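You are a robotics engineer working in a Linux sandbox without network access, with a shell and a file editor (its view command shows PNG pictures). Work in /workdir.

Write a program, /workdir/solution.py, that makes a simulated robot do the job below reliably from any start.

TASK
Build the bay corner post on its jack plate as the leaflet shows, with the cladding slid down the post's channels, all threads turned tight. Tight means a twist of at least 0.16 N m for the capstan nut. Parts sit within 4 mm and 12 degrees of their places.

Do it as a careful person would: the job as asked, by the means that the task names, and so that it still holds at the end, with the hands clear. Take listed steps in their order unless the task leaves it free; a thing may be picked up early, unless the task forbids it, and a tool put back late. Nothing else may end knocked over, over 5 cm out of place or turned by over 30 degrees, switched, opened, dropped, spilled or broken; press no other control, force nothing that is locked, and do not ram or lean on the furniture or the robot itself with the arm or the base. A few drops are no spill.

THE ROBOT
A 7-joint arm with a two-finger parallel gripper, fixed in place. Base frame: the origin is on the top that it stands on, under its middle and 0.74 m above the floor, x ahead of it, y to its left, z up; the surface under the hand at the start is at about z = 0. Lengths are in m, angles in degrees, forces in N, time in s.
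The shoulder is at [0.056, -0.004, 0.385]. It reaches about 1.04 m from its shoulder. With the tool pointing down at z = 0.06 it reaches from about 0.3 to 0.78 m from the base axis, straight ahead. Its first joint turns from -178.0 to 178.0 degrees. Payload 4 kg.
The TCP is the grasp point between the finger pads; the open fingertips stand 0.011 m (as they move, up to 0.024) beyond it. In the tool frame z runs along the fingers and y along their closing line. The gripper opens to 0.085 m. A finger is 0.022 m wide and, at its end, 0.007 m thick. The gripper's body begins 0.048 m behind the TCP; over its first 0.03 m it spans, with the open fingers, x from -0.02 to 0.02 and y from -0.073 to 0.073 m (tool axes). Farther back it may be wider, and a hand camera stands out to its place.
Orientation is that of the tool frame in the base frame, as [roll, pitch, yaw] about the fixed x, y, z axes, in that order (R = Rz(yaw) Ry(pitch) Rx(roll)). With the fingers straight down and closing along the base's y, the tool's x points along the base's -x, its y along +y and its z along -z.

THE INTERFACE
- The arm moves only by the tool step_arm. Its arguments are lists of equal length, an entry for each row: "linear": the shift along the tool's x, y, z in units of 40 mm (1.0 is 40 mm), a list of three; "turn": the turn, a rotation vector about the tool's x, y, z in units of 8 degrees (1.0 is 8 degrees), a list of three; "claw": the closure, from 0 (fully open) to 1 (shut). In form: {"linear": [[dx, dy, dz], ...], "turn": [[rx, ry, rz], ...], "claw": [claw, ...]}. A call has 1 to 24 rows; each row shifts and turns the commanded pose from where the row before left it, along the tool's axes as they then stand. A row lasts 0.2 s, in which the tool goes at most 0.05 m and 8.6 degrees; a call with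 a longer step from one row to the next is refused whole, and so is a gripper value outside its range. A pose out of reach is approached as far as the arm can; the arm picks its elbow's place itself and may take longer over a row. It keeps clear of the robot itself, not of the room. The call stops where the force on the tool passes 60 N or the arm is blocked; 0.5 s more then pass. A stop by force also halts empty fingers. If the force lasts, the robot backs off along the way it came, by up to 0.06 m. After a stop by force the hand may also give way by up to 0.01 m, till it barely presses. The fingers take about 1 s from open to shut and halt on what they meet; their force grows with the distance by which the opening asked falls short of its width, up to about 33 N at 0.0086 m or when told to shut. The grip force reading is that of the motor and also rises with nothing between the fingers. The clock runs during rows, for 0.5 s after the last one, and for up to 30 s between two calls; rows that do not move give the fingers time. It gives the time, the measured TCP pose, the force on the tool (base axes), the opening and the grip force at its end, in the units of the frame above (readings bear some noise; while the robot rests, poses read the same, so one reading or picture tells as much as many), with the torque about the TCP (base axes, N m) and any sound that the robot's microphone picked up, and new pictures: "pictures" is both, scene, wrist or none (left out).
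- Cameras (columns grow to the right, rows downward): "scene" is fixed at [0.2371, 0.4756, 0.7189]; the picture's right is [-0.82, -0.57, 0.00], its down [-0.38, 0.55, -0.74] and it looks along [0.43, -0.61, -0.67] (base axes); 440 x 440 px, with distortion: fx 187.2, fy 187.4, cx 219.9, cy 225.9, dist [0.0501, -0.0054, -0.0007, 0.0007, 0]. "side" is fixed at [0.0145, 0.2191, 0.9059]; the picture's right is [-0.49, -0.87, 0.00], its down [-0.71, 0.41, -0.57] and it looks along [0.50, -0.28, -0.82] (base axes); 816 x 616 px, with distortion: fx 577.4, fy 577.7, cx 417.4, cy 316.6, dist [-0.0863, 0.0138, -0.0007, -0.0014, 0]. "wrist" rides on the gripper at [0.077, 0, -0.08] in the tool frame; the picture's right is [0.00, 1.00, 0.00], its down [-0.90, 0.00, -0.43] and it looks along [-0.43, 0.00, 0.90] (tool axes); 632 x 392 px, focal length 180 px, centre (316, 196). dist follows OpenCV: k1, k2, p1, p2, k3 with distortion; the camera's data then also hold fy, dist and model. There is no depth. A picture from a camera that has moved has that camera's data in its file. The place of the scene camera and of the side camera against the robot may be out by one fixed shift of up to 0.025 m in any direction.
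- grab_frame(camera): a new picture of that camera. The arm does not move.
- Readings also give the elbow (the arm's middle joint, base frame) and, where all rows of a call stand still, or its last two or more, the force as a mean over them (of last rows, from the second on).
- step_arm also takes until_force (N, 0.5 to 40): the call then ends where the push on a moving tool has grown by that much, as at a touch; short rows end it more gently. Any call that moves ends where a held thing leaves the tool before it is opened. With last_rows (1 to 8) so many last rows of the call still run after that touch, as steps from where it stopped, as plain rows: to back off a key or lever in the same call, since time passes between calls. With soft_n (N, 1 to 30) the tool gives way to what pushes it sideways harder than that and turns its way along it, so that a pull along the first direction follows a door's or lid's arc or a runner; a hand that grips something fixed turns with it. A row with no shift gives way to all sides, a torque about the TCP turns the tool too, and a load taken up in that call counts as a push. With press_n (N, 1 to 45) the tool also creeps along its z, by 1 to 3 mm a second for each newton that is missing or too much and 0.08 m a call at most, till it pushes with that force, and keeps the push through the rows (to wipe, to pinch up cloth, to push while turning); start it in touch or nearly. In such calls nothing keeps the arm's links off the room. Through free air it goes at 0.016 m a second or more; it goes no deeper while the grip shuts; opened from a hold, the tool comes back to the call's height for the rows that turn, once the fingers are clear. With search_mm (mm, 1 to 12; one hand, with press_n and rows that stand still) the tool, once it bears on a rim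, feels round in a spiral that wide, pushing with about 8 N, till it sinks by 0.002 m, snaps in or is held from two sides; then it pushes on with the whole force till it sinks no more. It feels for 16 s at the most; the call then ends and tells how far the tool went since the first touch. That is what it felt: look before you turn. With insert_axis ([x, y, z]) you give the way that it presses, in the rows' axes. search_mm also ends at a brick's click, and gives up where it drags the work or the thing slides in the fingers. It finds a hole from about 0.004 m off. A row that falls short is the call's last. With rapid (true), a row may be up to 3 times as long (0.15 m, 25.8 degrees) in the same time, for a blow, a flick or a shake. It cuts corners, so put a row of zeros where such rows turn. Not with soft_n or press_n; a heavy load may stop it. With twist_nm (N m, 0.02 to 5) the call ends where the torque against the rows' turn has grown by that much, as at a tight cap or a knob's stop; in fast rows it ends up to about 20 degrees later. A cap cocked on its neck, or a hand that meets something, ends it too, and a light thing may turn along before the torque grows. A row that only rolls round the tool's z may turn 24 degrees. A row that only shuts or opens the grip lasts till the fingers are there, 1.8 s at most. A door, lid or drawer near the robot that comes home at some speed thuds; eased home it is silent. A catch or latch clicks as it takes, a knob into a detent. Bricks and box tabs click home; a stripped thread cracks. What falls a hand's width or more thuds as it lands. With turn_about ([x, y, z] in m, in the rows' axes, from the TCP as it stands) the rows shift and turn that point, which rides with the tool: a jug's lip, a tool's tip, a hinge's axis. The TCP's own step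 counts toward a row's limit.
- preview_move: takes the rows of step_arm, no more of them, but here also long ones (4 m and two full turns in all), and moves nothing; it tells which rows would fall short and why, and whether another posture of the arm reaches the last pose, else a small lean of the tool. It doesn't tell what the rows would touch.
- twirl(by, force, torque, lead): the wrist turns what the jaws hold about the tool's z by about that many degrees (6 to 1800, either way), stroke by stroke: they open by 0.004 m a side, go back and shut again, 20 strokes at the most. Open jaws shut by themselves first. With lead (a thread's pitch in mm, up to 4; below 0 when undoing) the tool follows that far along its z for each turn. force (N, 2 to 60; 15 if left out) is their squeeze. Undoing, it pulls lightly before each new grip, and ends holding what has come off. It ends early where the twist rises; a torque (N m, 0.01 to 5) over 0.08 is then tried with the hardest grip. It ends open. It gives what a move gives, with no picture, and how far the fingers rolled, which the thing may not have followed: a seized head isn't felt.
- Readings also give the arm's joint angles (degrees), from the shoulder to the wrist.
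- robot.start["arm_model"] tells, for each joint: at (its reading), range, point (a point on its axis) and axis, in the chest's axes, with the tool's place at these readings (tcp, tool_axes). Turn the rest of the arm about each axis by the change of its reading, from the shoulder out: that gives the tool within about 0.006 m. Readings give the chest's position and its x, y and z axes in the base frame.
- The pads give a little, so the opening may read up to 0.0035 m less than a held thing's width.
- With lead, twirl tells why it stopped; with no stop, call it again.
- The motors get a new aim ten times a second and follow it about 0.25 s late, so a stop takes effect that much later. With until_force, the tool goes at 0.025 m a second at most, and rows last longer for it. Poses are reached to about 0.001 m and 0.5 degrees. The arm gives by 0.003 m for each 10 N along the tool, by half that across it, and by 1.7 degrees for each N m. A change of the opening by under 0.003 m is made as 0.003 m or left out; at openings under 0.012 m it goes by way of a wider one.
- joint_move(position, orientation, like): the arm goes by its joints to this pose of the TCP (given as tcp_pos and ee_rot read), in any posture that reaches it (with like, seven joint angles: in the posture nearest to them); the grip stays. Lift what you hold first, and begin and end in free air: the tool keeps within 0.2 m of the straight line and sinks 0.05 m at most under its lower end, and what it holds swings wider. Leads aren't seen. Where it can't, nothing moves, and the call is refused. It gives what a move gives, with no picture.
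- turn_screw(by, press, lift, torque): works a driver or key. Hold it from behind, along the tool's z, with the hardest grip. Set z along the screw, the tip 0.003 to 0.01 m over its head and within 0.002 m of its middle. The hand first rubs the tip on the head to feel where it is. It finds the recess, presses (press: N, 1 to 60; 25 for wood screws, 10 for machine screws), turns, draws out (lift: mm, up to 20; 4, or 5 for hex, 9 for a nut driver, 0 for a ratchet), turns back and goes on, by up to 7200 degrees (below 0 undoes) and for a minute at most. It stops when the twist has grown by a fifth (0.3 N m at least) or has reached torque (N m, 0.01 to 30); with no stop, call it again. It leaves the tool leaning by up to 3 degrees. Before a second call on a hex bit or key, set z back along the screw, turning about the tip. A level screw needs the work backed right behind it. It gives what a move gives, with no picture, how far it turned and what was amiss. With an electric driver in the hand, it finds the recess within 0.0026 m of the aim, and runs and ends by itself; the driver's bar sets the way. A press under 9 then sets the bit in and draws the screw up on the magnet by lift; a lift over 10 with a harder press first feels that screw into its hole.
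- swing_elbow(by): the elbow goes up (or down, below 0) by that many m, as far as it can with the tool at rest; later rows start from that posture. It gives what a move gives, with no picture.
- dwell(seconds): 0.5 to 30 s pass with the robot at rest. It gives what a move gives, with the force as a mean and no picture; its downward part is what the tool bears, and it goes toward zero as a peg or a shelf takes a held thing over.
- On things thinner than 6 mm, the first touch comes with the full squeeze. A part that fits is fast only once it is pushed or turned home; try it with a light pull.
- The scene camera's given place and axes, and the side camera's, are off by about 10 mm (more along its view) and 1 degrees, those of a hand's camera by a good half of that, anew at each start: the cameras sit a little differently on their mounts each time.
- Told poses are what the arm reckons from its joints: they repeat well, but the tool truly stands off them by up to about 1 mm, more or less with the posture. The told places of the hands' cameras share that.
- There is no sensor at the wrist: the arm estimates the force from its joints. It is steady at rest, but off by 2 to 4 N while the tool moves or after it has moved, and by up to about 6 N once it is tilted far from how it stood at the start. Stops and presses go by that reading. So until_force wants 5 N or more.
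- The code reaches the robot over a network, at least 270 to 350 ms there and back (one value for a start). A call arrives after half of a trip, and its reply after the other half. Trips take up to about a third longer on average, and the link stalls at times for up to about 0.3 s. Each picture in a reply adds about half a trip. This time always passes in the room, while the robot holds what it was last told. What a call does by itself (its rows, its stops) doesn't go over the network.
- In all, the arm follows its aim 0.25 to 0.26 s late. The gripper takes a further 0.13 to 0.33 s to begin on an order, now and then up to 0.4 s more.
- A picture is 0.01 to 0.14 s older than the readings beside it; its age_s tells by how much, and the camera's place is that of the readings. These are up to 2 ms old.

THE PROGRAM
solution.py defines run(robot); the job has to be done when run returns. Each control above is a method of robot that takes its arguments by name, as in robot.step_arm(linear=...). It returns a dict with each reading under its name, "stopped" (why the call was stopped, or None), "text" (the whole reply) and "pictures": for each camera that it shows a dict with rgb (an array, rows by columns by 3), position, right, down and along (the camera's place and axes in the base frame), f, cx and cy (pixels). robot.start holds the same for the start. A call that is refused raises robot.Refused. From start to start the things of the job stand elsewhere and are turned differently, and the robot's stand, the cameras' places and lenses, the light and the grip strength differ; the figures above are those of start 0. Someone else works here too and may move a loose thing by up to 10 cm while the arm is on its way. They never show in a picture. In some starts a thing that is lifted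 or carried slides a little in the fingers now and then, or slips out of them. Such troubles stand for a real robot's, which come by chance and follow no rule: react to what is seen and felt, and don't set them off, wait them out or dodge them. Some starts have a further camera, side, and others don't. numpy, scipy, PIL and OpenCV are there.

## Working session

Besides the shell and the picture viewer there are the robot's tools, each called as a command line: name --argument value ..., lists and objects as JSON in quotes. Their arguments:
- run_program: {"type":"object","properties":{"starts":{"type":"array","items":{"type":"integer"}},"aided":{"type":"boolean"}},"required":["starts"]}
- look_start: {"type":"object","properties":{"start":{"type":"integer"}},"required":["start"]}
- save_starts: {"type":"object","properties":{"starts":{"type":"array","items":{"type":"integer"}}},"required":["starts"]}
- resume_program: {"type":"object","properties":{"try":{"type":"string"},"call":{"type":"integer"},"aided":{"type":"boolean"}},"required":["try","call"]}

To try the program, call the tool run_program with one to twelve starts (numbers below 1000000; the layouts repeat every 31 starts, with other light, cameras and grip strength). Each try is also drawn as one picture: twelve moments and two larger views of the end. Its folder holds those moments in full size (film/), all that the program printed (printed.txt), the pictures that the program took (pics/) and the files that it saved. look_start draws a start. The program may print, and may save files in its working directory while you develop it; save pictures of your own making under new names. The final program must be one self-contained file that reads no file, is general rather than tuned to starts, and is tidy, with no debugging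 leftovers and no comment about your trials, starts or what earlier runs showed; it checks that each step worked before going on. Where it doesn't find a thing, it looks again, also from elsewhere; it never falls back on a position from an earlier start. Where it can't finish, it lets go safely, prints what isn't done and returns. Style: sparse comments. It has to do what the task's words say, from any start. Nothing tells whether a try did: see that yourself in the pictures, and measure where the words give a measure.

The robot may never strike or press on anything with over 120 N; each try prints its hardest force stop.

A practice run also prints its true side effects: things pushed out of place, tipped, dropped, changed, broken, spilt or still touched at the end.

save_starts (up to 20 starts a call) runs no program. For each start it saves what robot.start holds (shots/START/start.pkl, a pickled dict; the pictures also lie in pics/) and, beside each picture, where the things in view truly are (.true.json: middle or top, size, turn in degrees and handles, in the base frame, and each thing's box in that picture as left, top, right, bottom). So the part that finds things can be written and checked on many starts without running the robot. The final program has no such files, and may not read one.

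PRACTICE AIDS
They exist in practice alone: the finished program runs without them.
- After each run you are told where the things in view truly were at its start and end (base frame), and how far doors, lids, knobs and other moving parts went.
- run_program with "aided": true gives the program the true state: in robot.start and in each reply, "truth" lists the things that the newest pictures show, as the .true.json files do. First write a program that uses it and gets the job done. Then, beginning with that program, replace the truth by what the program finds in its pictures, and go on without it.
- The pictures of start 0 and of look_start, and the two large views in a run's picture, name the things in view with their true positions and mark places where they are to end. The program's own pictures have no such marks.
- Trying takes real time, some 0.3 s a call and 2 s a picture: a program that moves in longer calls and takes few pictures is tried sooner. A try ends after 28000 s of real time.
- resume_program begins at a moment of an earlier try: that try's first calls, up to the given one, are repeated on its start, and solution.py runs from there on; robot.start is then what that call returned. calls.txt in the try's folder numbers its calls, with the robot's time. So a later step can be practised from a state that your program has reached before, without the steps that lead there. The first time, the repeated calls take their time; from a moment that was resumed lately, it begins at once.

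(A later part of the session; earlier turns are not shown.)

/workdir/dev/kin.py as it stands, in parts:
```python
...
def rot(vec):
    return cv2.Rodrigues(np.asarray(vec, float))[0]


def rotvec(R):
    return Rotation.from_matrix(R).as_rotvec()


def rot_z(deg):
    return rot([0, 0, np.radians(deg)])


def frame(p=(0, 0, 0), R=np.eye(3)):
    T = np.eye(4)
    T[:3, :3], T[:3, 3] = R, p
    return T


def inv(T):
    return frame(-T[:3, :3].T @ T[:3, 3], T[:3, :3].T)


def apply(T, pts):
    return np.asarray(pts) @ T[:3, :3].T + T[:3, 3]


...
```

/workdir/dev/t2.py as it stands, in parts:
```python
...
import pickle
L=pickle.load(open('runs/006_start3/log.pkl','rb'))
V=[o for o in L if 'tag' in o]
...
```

View /workdir/dev/v.jpg

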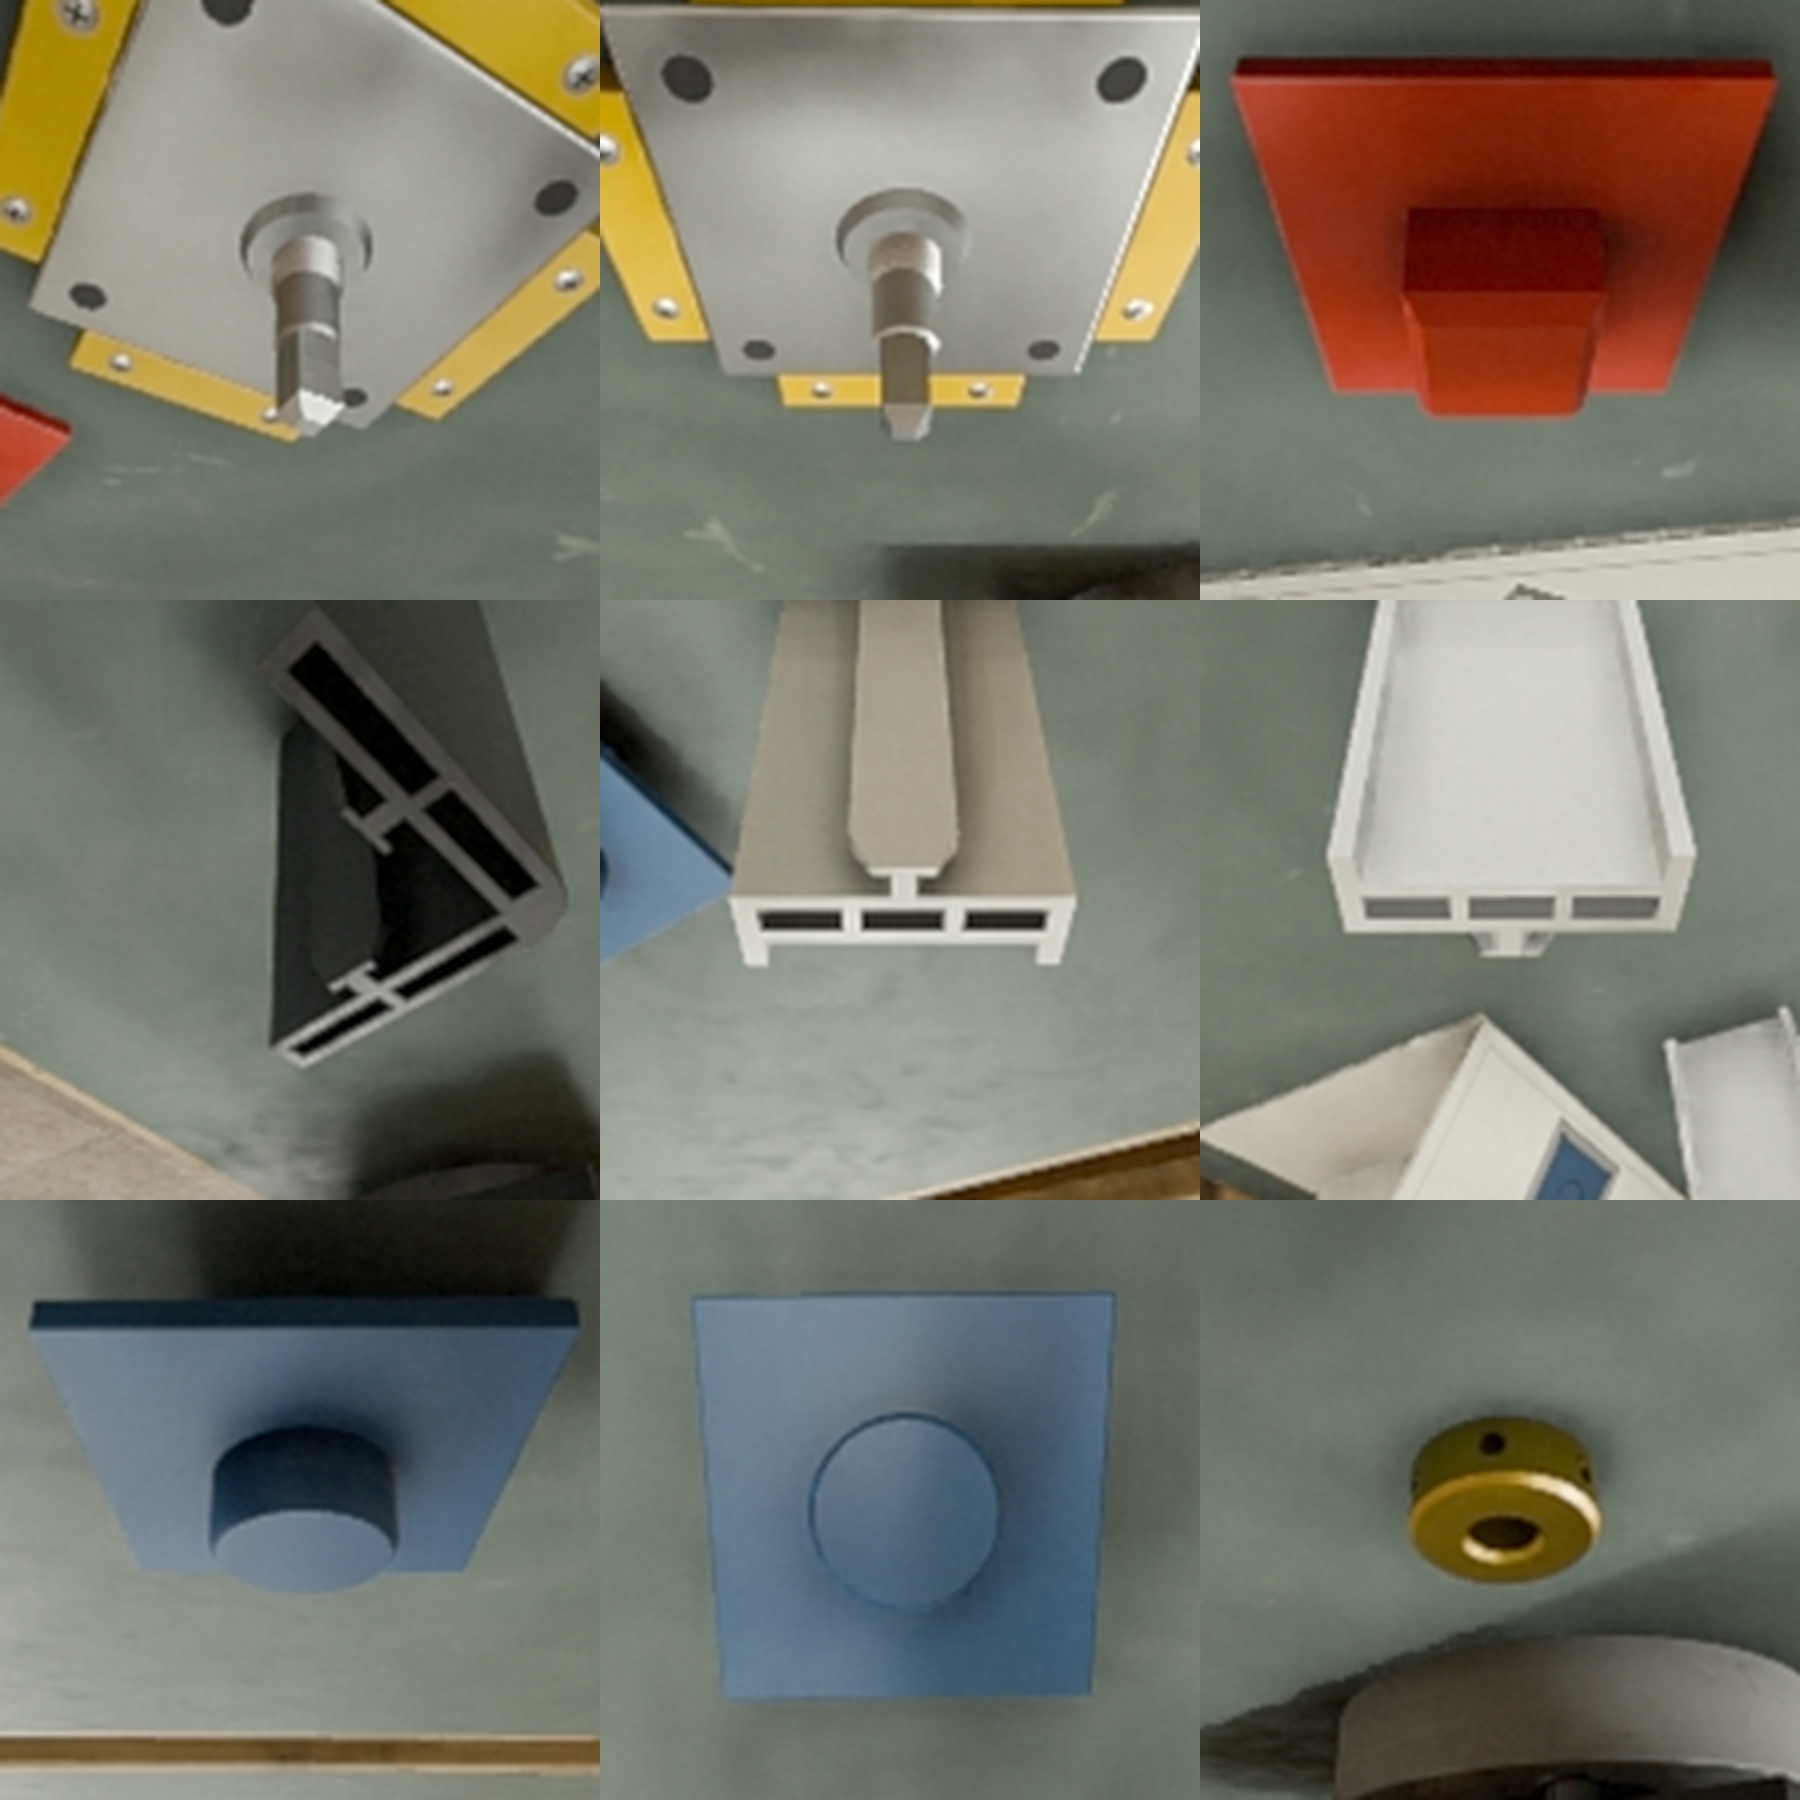

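```bash
cd /workdir; cat > dev/vis.py <<'E'
from kin import *
from scipy.spatial import ConvexHull

MM = 0.001
NOMINAL_MOUNT = frame([0.0768, 0.0, -0.0805], rot([0, -np.radians(25.49), 0]) @ rot_z(90))


def rect(x0, x1, y0, y1):
    return np.array([[x0, y0], [x1, y0], [x1, y1], [x0, y1]], float)


def square(half):
    return rect(-half, half, -half, half)


def ring(r, centre=(0, 0), n=24):
    a = np.arange(n) * 2 * np.pi / n
    return np.c_[np.cos(a), np.sin(a)] * r * (1 + 3.3 / n**2) + centre


def at_z(poly, z):
    return np.c_[poly, np.full(len(poly), float(z))]


def turned(poly, deg):
    return np.asarray(poly, float) @ rot_z(deg)[:2, :2].T


class Shape:
    """Edges to look for and convex solids that hide them. Built in mm, kept in m."""

    def __init__(self, spacing=1.5):
        self.spacing = spacing
        self.points, self.tangents = np.zeros((0, 3)), np.zeros((0, 3))
        self.solids, self.corners = [], []
        self.ids = np.zeros(0, int)

    def line(self, a, b, margin=0.8):
        a, b = np.array(a, float), np.array(b, float)
        length = np.linalg.norm(b - a)
        if length > 2 * margin:
            n = max(1, int(round((length - 2 * margin) / self.spacing)))
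            s = margin + (np.arange(n) + 0.5) / n * (length - 2 * margin)
            self.points = np.r_[self.points, (a + np.outer(s / length, b - a)) * MM]
            self.tangents = np.r_[self.tangents, np.tile((b - a) / length, (n, 1))]
            self.ids = np.r_[self.ids, np.full(n, self.ids.max(initial=-1) + 1)]

    def loop(self, poly, z):
        pts = at_z(poly, z)
        for a, b in zip(pts, np.roll(pts, -1, 0)):
            self.line(a, b, 0.8 if len(poly) < 12 or np.linalg.norm(b - a) > 1.7 else 0)

    def circle(self, r, z, centre=(0, 0)):
        a = np.linspace(0, 2 * np.pi, max(12, int(2 * np.pi * r / self.spacing)), endpoint=False)
        self.points = np.r_[self.points, at_z(np.c_[np.cos(a), np.sin(a)] * r + centre, z) * MM]
        self.tangents = np.r_[self.tangents, at_z(np.c_[-np.sin(a), np.cos(a)], 0)]
        self.ids = np.r_[self.ids, np.full(len(a), self.ids.max(initial=-1) + 1)]

    def uprights(self, poly, z0, z1):
        for x, y in poly:
            self.line([x, y, z0], [x, y, z1])

    def solid(self, poly, z0, z1, top=None):
        self.hull(np.r_[at_z(poly, z0), at_z(poly if top is None else top, z1)])

    def hull(self, pts):
        self.corners.append(np.asarray(pts) * MM)
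        self.solids.append(np.unique(ConvexHull(self.corners[-1]).equations.round(7), axis=0))

    def hides(self, pts, eye, grow=-0.00005):
        """Which of the points the solids hide from the eye (all in this shape's frame)."""
        hidden = np.zeros(len(pts), bool)
        for planes in self.solids:
            a = pts @ planes[:, :3].T + planes[:, 3] - grow
            b = planes[:, :3] @ eye + planes[:, 3] - grow
            t = a / np.where(np.abs(a - b) < 1e-12, 1e-12, a - b)
            enter = np.where(a > 0, np.where(b > 0, 2, t), 0).max(1)
            leave = np.where((a <= 0) & (b > 0), t, 1).min(1)
            hidden |= enter < leave
        return hidden


class View:
    def __init__(self, picture, gap=0.085):
        self.rgb = picture["rgb"]
        self.f, self.centre = picture["f"], np.array([picture["cx"], picture["cy"]]) - 0.5
        axes = Rotation.from_matrix(np.array([picture[k] for k in ("right", "down", "along")]).T).as_matrix()
        self.tool = frame(picture["position"], axes) @ inv(NOMINAL_MOUNT)
        self.gap = gap
        smooth = cv2.GaussianBlur(self.rgb.astype(np.float32), (0, 0), 0.6)
        self.gx = cv2.Scharr(smooth, -1, 1, 0, scale=1 / 32)
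        self.gy = cv2.Scharr(smooth, -1, 0, 1, scale=1 / 32)

    def pixels(self, cam_pts):
        return self.centre + self.f * cam_pts[..., :2] / np.maximum(cam_pts[..., 2:], 1e-3)

    def sample(self, image, uv, how=cv2.INTER_LINEAR):
        uv = uv.astype(np.float32)
        return cv2.remap(image, uv[..., 0], uv[..., 1], how)

    def find_edges(self, uv, normal, reach):
        """Along each normal, the offset and strength of the likeliest edge."""
        offsets = np.arange(-reach - 0.5, reach + 0.51, 0.25)
        at = uv[:, None] + normal[:, None] * offsets[:, None]
        slope = (self.sample(self.gx, at, cv2.INTER_CUBIC) * normal[:, None, :1]
                 + self.sample(self.gy, at, cv2.INTER_CUBIC) * normal[:, None, 1:])
        g = np.linalg.norm(slope, axis=2)
        mid = g[:, 2:-2]
        peak = (mid >= g[:, 1:-3]) & (mid > g[:, 3:-1])
        merit = peak * np.sqrt(mid) * np.exp(-0.7 * (offsets[2:-2] / reach) ** 2)
        k, rows = merit.argmax(1) + 2, np.arange(len(uv))
        lo, top, hi = g[rows, k - 2], g[rows, k], g[rows, k + 2]
        shift = np.clip(0.25 * (hi - lo) / np.maximum(2 * top - lo - hi, 1e-6), -0.25, 0.25)
        return offsets[k] + shift, top * (merit.max(1) > 0)
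E
cat > dev/gfit.py <<'E'
import sys; sys.path.insert(0,'/workdir/dev')
from vis import *
import pickle
from scipy.optimize import least_squares
np.set_printoptions(precision=2,suppress=True,linewidth=200)
def load(f): 
    V=[]
    for o in pickle.load(open(f,'rb')):
        if 'tag' in o and 'wrist' in o['pictures']:
            v=View(o['pictures']['wrist']); v.tag=o['tag']; V.append(v)
    return V
def D(x): return frame(np.array(x[:3])*MM,rot(np.radians(x[3:6])))
def matches(S,v,T,reach):
    eye=inv(T)[:3,3]; vis=~S.hides(S.points,eye)
    uv=v.pixels(apply(T,S.points)); t=v.pixels(apply(T,S.points+S.tangents*1e-4))-uv
    l=np.linalg.norm(t,axis=1); t/=l[:,None]+1e-12; n=np.c_[-t[:,1],t[:,0]]
    vis&=(uv[:,0]>5)&(uv[:,0]<626)&(uv[:,1]>5)&(uv[:,1]<230)&(l>0.03)
    i=np.nonzero(vis)[0]
    d,g=v.find_edges(uv[i],n[i],reach)
    k=g>2.5
    return i[k],(uv[i]+n[i]*d[:,None])[k],n[i][k],(g/np.hypot(g,8))[k]
def overlay(S,v,T,k=4,r=85):
    uv=v.pixels(apply(T,S.points))[~S.hides(S.points,inv(T)[:3,3])]
    c=np.clip(((uv.max(0)+uv.min(0))/2).astype(int),r,[632-r,392-r])
    im=cv2.resize(v.rgb[c[1]-r:c[1]+r,c[0]-r:c[0]+r,::-1],None,fx=k,fy=k,interpolation=cv2.INTER_CUBIC).copy()
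    for p in (uv-c+r+.5)*k-.5: cv2.circle(im,tuple(np.round(p).astype(int).tolist()),1,(0,255,0),-1)
    return im
def tile(ims,n,f='/workdir/dev/v.jpg'):
    while len(ims)%n: ims.append(ims[0]*0)
    cv2.imwrite(f,np.vstack([np.hstack(ims[i:i+n]) for i in range(0,len(ims),n)]))
E
cat > dev/t3.py <<'E'
from gfit import *
V=load('runs/006_start3/log.pkl')
def plate():
    S=Shape(); S.loop(square(49.5),8)
    for a in range(4): S.circle(4,8,turned([40,40],90*a))
    S.solid(ring(7),8,59); return S
def flat(z,h):
    S=Shape(); S.loop(square(40),z); S.solid(square(17),z,h); return S
obj=[('plate',plate(),frame([.31,.2,0],rot_z(-90))),('foot',flat(5,30),frame([.381,.335,0],rot_z(79))),('head',flat(24,40),frame([.327,-.127,0],rot_z(92)))]
out=[]
for tag,S,W in obj:
  for j,v in enumerate(V):
    if v.tag!=tag: continue
    T=inv(v.tool@NOMINAL_MOUNT@D([-2,6,-7,.7,0,1.2]))@W
    best=None
    for dx in (-6,0,6):
      for dy in (-6,0,6):
        Tt=D([dx,dy,0,0,0,0])@T
        for reach in (8,6,4,3,2,1.5,1.5):
            i,m,n,w=matches(S,v,Tt,reach); P=S.points[i]
            r=least_squares(lambda x:np.r_[w*((v.pixels(apply(Tt@D(x),P))-m)*n).sum(1),x*.05],np.zeros(6),loss='cauchy',f_scale=reach/4,max_nfev=8)
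            Tt=Tt@D(r.x)
        sc=(w*np.exp(-(r.fun[:-6]/.4)**2)).sum()
        if best is None or sc>best[0]: best=(sc,Tt,np.std(r.fun))
    out.append((tag,j,best[1])); print(tag,j,best[0].round(),best[2].round(2))
def res(x):
    M=NOMINAL_MOUNT@D(x[:6]); R=[]
    for tag,j,T in out:
        k=[o[0] for o in obj].index(tag); W=obj[k][2]@D([*x[6+4*k:9+4*k],0,0,x[9+4*k]])
        E=inv(W)@V[j].tool@M@T; R.append(np.r_[E[:3,3]*1000,np.degrees(rotvec(E[:3,:3]))])
    return np.ravel(R)
r=least_squares(res,np.zeros(18),loss='cauchy',f_scale=.5); print(r.x); print(r.fun.reshape(-1,6))
pickle.dump(NOMINAL_MOUNT@D(r.x[:6]),open('dev/M3.pkl','wb'))
E
cd dev; ln -sfn ../runs runs; ln -sfn . dev; time python3 t3.py
```

```text
plate 1 222.0 0.39
plate 2 226.0 0.38
plate 3 231.0 0.44
plate 4 222.0 0.36
plate 5 193.0 0.43
plate 6 188.0 0.51
plate 7 197.0 0.45
plate 8 194.0 0.47
foot 9 161.0 0.1
foot 10 166.0 0.08
foot 11 185.0 0.12
foot 12 181.0 0.13
head 32 141.0 0.14
head 33 156.0 0.11
head 34 149.0 0.2
[-2.2  -1.39 -3.86  0.05  0.48  0.08  0.03 -0.71  1.86  0.02 -0.3   0.62  1.37 -0.36  0.12  0.49  0.11  0.44]
[[-0.18 -0.15  0.06  0.62 -0.93 -0.01]
 [ 0.17  0.03 -0.14 -0.56 -0.27 -0.09]
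 [ 0.06 -0.29 -0.2  -0.96  0.15  0.01]
 [-0.21  0.03 -0.08  0.07  0.37 -0.12]
 [ 1.03  0.27  1.94  0.18 -0.05 -0.02]
 [ 0.35 -0.33 -0.02  0.45  0.84  0.01]
 [-0.05  0.32  1.6   0.61 -1.21  0.15]
 [-0.51  3.04  2.84 -0.54 -0.    0.06]
 [ 0.18  0.17  0.11  0.06 -0.03  0.07]
 [-0.17 -0.11 -0.45 -0.06  0.03  0.11]
 [-0.02  0.05 -0.02 -0.86  0.47 -0.07]
 [ 0.01 -0.1   0.2  -0.03 -0.35 -0.1 ]
 [ 0.02 -0.04  0.12 -0.05 -0.2   0.18]
 [ 0.21  0.08  0.04  0.01 -0.42 -0.09]
 [-1.02 -0.04 -1.48 -0.23  2.89 -0.08]]
real	0m4.395s
user	0m4.301s
sys	0m0.288s
```

```bash
cd /workdir/dev; cat > t4.py <<'E'
from gfit import *
V=load('runs/006_start3/log.pkl'); M=pickle.load(open('M3.pkl','rb'))
def ortho(js,W,z,half=36,k=9):
    X,Y=np.meshgrid(np.arange(-half,half,1/k),np.arange(half,-half,-1/k))
    P=np.stack([X,Y,X*0+z],-1)*MM
    ims=[V[j].sample(V[j].rgb.astype(np.float32),V[j].pixels(apply(inv(V[j].tool@M)@W,P)),cv2.INTER_CUBIC) for j in js]
    im=np.mean(ims,0)[...,::-1]; im=np.clip(im/np.percentile(im,99.5),0,1)**.8*255
    im=im.astype(np.uint8).copy()
    for t in range(-30,31,10):
        for u in range(-30,31,10): cv2.drawMarker(im,((t+half)*k,(u+half)*k),(0,0,255),cv2.MARKER_CROSS,7)
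    return im
tile([ortho([13,14,15,16],frame([.374,.594,0],rot_z(-83)),110.5),ortho([18,19,20,21],frame([.125,.424,0],rot_z(-79)),110.5),ortho([28,29,30,31],frame([.447,-.129,0],rot_z(-121)),110.5)],3)
E
python3 t4.py
```

```text
(no output)
```

View /workdir/dev/v.jpg

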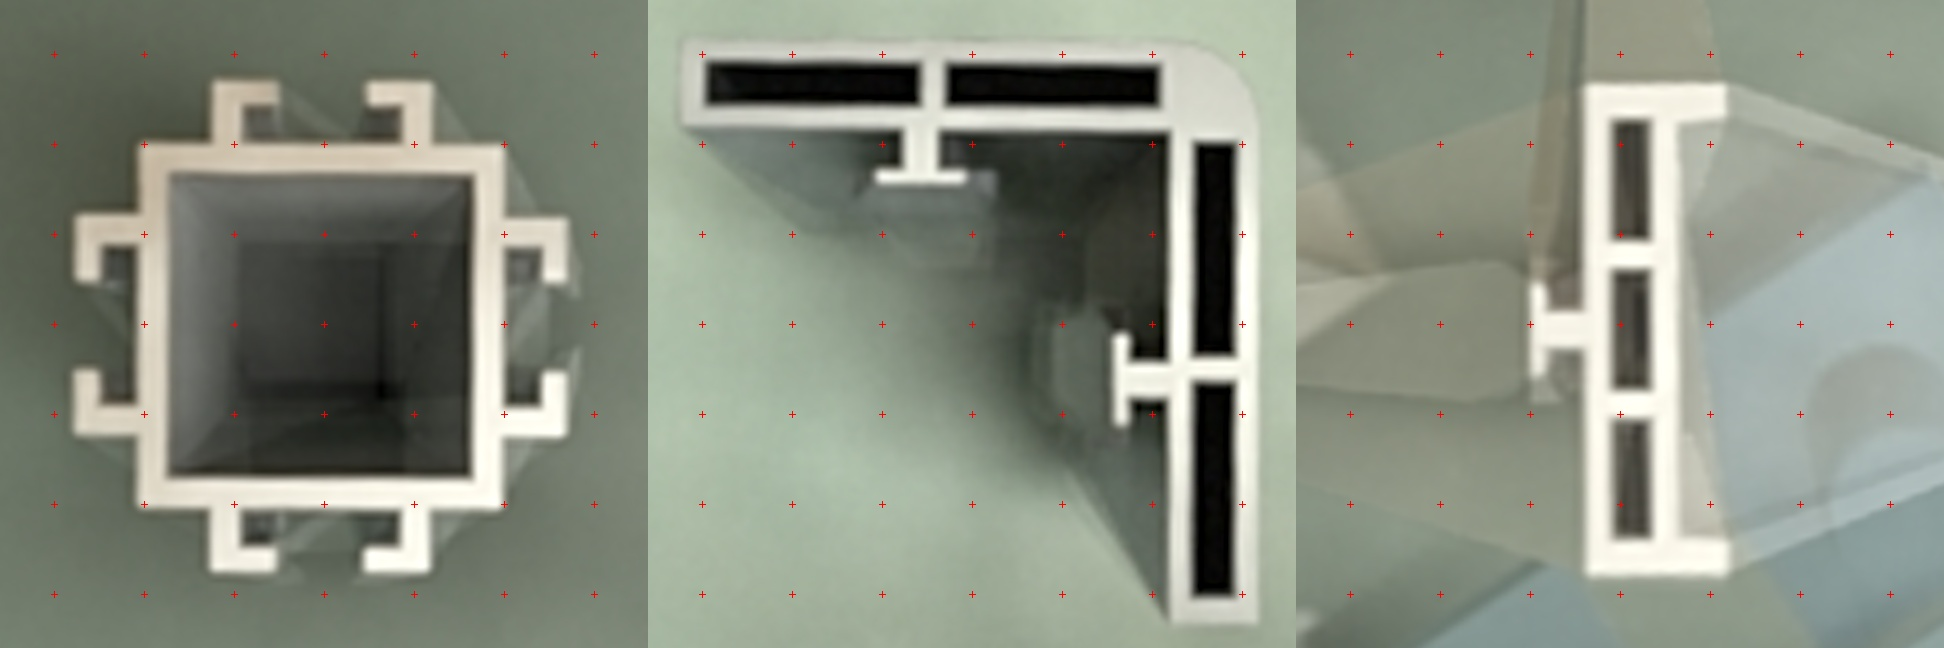

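```bash
cd /workdir/dev; cat > t5.py <<'E'
from gfit import *
V=load('runs/006_start3/log.pkl'); M0=pickle.load(open('M3.pkl','rb'))
class SS(Shape):
    # fixed sample counts so that parameters can vary
    def line(self,a,b,margin=.8):
        a,b=np.array(a,float),np.array(b,float); L=np.linalg.norm(b-a)
        if self.ns is None: n=max(1,int(L/1.5)) if L>1.6 else 0; self.rec.append(n)
        else: n=self.ns[self.k]; self.k+=1
        if n==0: return
        m=min(.8,L*.45); s=m+(np.arange(n)+.5)/n*(L-2*m)
        self.P.append((a+np.outer(s/L,b-a))*MM); self.Tn.append(np.tile((b-a)/L,(n,1)))
    def circle(self,r,z,centre=(0,0),n=40):
        a=np.linspace(0,2*np.pi,n,endpoint=False)
        self.P.append(at_z(np.c_[np.cos(a),np.sin(a)]*r+centre,z)*MM); self.Tn.append(at_z(np.c_[-np.sin(a),np.cos(a)],0))
    def hull(self,p):
        if self.so: Shape.hull(self,p)
def build(fn,p,ns=None,so=True):
    S=SS(); S.ns=ns;S.k=0;S.rec=[];S.P=[];S.Tn=[];S.so=so; fn(S,**p); S.points=np.vstack(S.P);S.tangents=np.vstack(S.Tn); return S
def plate(S,h=49.5,z=8,hr=4,hx=40,c0=50.5,c1=68,cw=38,cz=7,sq=5,sz=55,tip=2.5,tz=59,cr=13,cz2=11):
    S.loop(square(h),z)
    for a in range(4):
        S.circle(hr,z,turned([hx,hx],90*a),16); S.loop(turned(rect(c0,c1,-cw,cw),90*a),cz); S.solid(turned(rect(c0,c1,-cw,cw),90*a),0,cz)
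    S.solid(square(h),0,z); S.solid(ring(6.5),z,40); S.solid(square(sq),40,sz); S.solid(square(sq),sz,tz,square(tip)); S.loop(square(tip),tz); S.loop(square(sq),sz); S.uprights(square(sq),43,sz)
    S.circle(cr,cz2); S.solid(ring(cr),z,cz2)
def foot(S,h=40,z=5,s=16.5,sz=25,t=14,tz=30):
    S.loop(square(h),z);S.loop(square(h),0); S.solid(square(h),0,z); S.solid(square(s),z,sz); S.solid(square(s),sz,tz,square(t))
    S.loop(square(s),z);S.loop(square(s),sz);S.loop(square(t),tz); S.uprights(square(s),z,sz)
def head(S,h=40,z0=18,z=23,r=17,tz=40):
    S.loop(square(h),z);S.loop(square(h),z0); S.solid(square(h),z0,z); S.solid(ring(r),z,tz); S.circle(r,tz); S.circle(r,z)
def nut(S,r=22,r1=20.3,ri=10,ri1=8,z=18,z1=16.3,z0=1):
    S.circle(r,z1);S.circle(r1,z);S.circle(ri,z);S.circle(ri1,z1);S.circle(r,z0); S.solid(ring(r-.1),z0,z1-.2)
def post(S,o=20,i=17,w0=9,w1=12,l=5,x0=24.5,x1=27,z=110):
    S.loop(square(i),z)
    for a in range(4):
        pts=[[o,-o],[o,-w1],[x1,-w1],[x1,-l],[x0,-l],[x0,-w0],[o,-w0],[o,w0],[x0,w0],[x0,l],[x1,l],[x1,w1],[o,w1],[o,o]]
        q=at_z(turned(pts,90*a),z)
        for u,v in zip(q,q[1:]): S.line(u,v)
def rib(x0,t0,t1,tw,sw): return [[x0,sw],[t1,sw],[t1,tw],[t0,tw],[t0,-tw],[t1,-tw],[t1,-sw],[x0,-sw]]
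def adaptor(S,x1=37.5,x2=43,w=27,w1=23,t0=21.3,t1=22.8,tw=5,sw=2,h0=30.4,h1=34.6,a=6.7,b=9.7,c=23.2,z=110,f0=21,fw=8,fz=104):
    x0=27.5
    S.loop(np.array([[x0,-w],[x2,-w],[x2,-w1],[x1,-w1],[x1,w1],[x2,w1],[x2,w],[x0,w]]+rib(x0,t0,t1,tw,sw)),z)
    for y0,y1 in ((-c,-b),(-a,a),(b,c)): S.loop(rect(h0,h1,y0,y1),z)
    S.solid(rect(x0,x1,-w,w),0,z); S.solid(rect(x1,x2,w1,w),0,z);S.solid(rect(x1,x2,-w,-w1),0,z); S.solid(rect(f0,f0+2.5,-fw,fw),5,fz)
    S.uprights([[x0,w],[x0,-w],[x2,w],[x2,-w],[f0,fw],[f0,-fw]],8,100)
def cover(S,x1=37.5,w=27,t0=21.3,t1=22.8,tw=5,sw=2,h0=30,h1=34.8,a=-24.3,b=0,c=2.6,d=26.4,z=110):
    x0=27.5
    for m in (np.eye(2),np.eye(2)[::-1]):
        q=at_z(np.array([[x0,x0]]+rib(x0,t0,t1,tw,sw)+[[x0,-w],[x1,-w],[x1,x0]])@m,z)
        for u,v in zip(q,q[1:]): S.line(u,v)
        S.loop(rect(h0,h1,a,b)@m,z);S.loop(rect(h0,h1,c,d)@m,z); S.solid(rect(x0,x1,-w,x0+3)@m,0,z)
        S.uprights(np.array([[x0,-w],[x1,-w]])@m,5,105)
import inspect
objs=[('plate',plate,frame([.31,.2,0],rot_z(-90)),range(1,9)),('foot',foot,frame([.381,.335,0],rot_z(79)),range(9,13)),('head',head,frame([.327,-.127,0],rot_z(92)),range(32,35)),
 ('nut',nut,frame([.175,-.092,0]),(35,36)),('post',post,frame([.374,.594,0],rot_z(-83)),range(13,18)),
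 ('cover',cover,frame([.125,.424,0],rot_z(-79))@frame([-.0057,-.0057,0]),range(18,26)),('adaptor',adaptor,frame([.447,-.129,0],rot_z(-121))@frame([-.0313,-.0006,0]),(28,29,30,31))]
ims=[]
for tag,fn,W,js in objs:
    p={k:v.default for k,v in list(inspect.signature(fn).parameters.items())[1:]}; keys=list(p); p0=np.array(list(p.values()),float)
    ns=build(fn,p).rec; js=list(js); nk=len(keys)
    x=np.r_[p0,np.zeros(4+6*len(js))]
    def Ts(x): return [inv(V[j].tool@D(x[nk+4+6*k:nk+10+6*k])@M0)@W@D([*x[nk:nk+3],0,0,x[nk+3]]) for k,j in enumerate(js)]
    for reach in (3,2,1.5,1,1):
        S=build(fn,dict(zip(keys,x)),ns); ms=[matches(S,V[j],T,reach) for j,T in zip(js,Ts(x))]
        def res(x):
            P=build(fn,dict(zip(keys,x)),ns,False).points
            return np.concatenate([w*((V[j].pixels(apply(T,P[i]))-m)*n).sum(1) for j,T,(i,m,n,w) in zip(js,Ts(x),ms)]+[(x[:nk]-p0)*(.1 if reach<3 else 3),[(x[nk+2]-1)*1],x[nk+4:]*np.tile([1,1,1,6,6,6],len(js))])
        r=least_squares(res,x,loss='soft_l1',f_scale=.25,max_nfev=6); x=r.x
    print(tag,{k:float(round(v,2)) for k,v in zip(keys,x)},x[nk:nk+4],'rms',np.median(np.abs(r.fun)).round(3),np.abs(x[nk+4:].reshape(-1,6)).max(0))
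    S=build(fn,dict(zip(keys,x)),ns); k={'plate':4,'foot':0,'head':0,'nut':1,'post':0,'cover':4,'adaptor':1}[tag]; ims.append(overlay(S,V[js[k]],Ts(x)[k],3,80))
tile(ims,4)
E
time python3 t5.py
```

```text
plate {'h': 49.99, 'z': 7.55, 'hr': 4.09, 'hx': 38.73, 'c0': 49.99, 'c1': 67.34, 'cw': 35.48, 'cz': 7.04, 'sq': 4.72, 'sz': 54.36, 'tip': 2.41, 'tz': 58.5, 'cr': 12.96, 'cz2': 11.52} [-0.04 -0.53  1.   -0.01] rms 0.135 [1.11 0.4  2.32 0.39 1.01 0.05]
foot {'h': 40.06, 'z': 5.28, 's': 16.46, 'sz': 24.92, 't': 13.58, 'tz': 29.62} [-0.04  0.48  1.05 -0.36] rms 0.12 [0.4  0.2  0.52 0.28 0.37 0.04]
head {'h': 40.01, 'z0': 17.91, 'z': 23.01, 'r': 16.73, 'tz': 39.47} [0.   0.5  0.99 0.42] rms 0.127 [0.42 0.06 0.89 0.07 0.69 0.09]
nut {'r': 22.1, 'r1': 20.29, 'ri': 9.59, 'ri1': 7.85, 'z': 18.11, 'z1': 16.02, 'z0': 1.36} [-0.9  -0.09  1.04  0.  ] rms 0.147 [0.22 0.26 0.01 0.   0.02 0.  ]
post {'o': 20.31, 'i': 17.03, 'w0': 8.95, 'w1': 12.24, 'l': 4.92, 'x0': 24.61, 'x1': 27.35, 'z': 109.22} [-0.4  -0.15  0.99 -0.28] rms 0.089 [0.27 0.17 0.3  0.03 0.02 0.02]
cover {'x1': 37.17, 'w': 26.68, 't0': 21.4, 't1': 23.04, 'tw': 5.0, 'sw': 1.94, 'h0': 30.01, 'h1': 34.79, 'a': -23.89, 'b': -0.11, 'c': 2.59, 'd': 26.3, 'z': 110.13} [ 0.   -0.18  1.   -0.31] rms 0.109 [1.13 0.33 0.39 0.22 0.32 0.14]
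adaptor {'x1': 37.87, 'x2': 43.3, 'w': 27.33, 'w1': 23.3, 't0': 21.37, 't1': 23.37, 'tw': 5.0, 'sw': 2.12, 'h0': 30.41, 'h1': 34.83, 'a': 6.78, 'b': 9.86, 'c': 23.41, 'z': 109.37, 'f0': 20.77, 'fw': 8.52, 'fz': 104.0} [-0.11  0.03  0.99  0.13] rms 0.077 [0.13 0.29 0.4  0.2  0.04 0.03]
real	0m9.469s
user	0m16.565s
sys	0m0.303s
```

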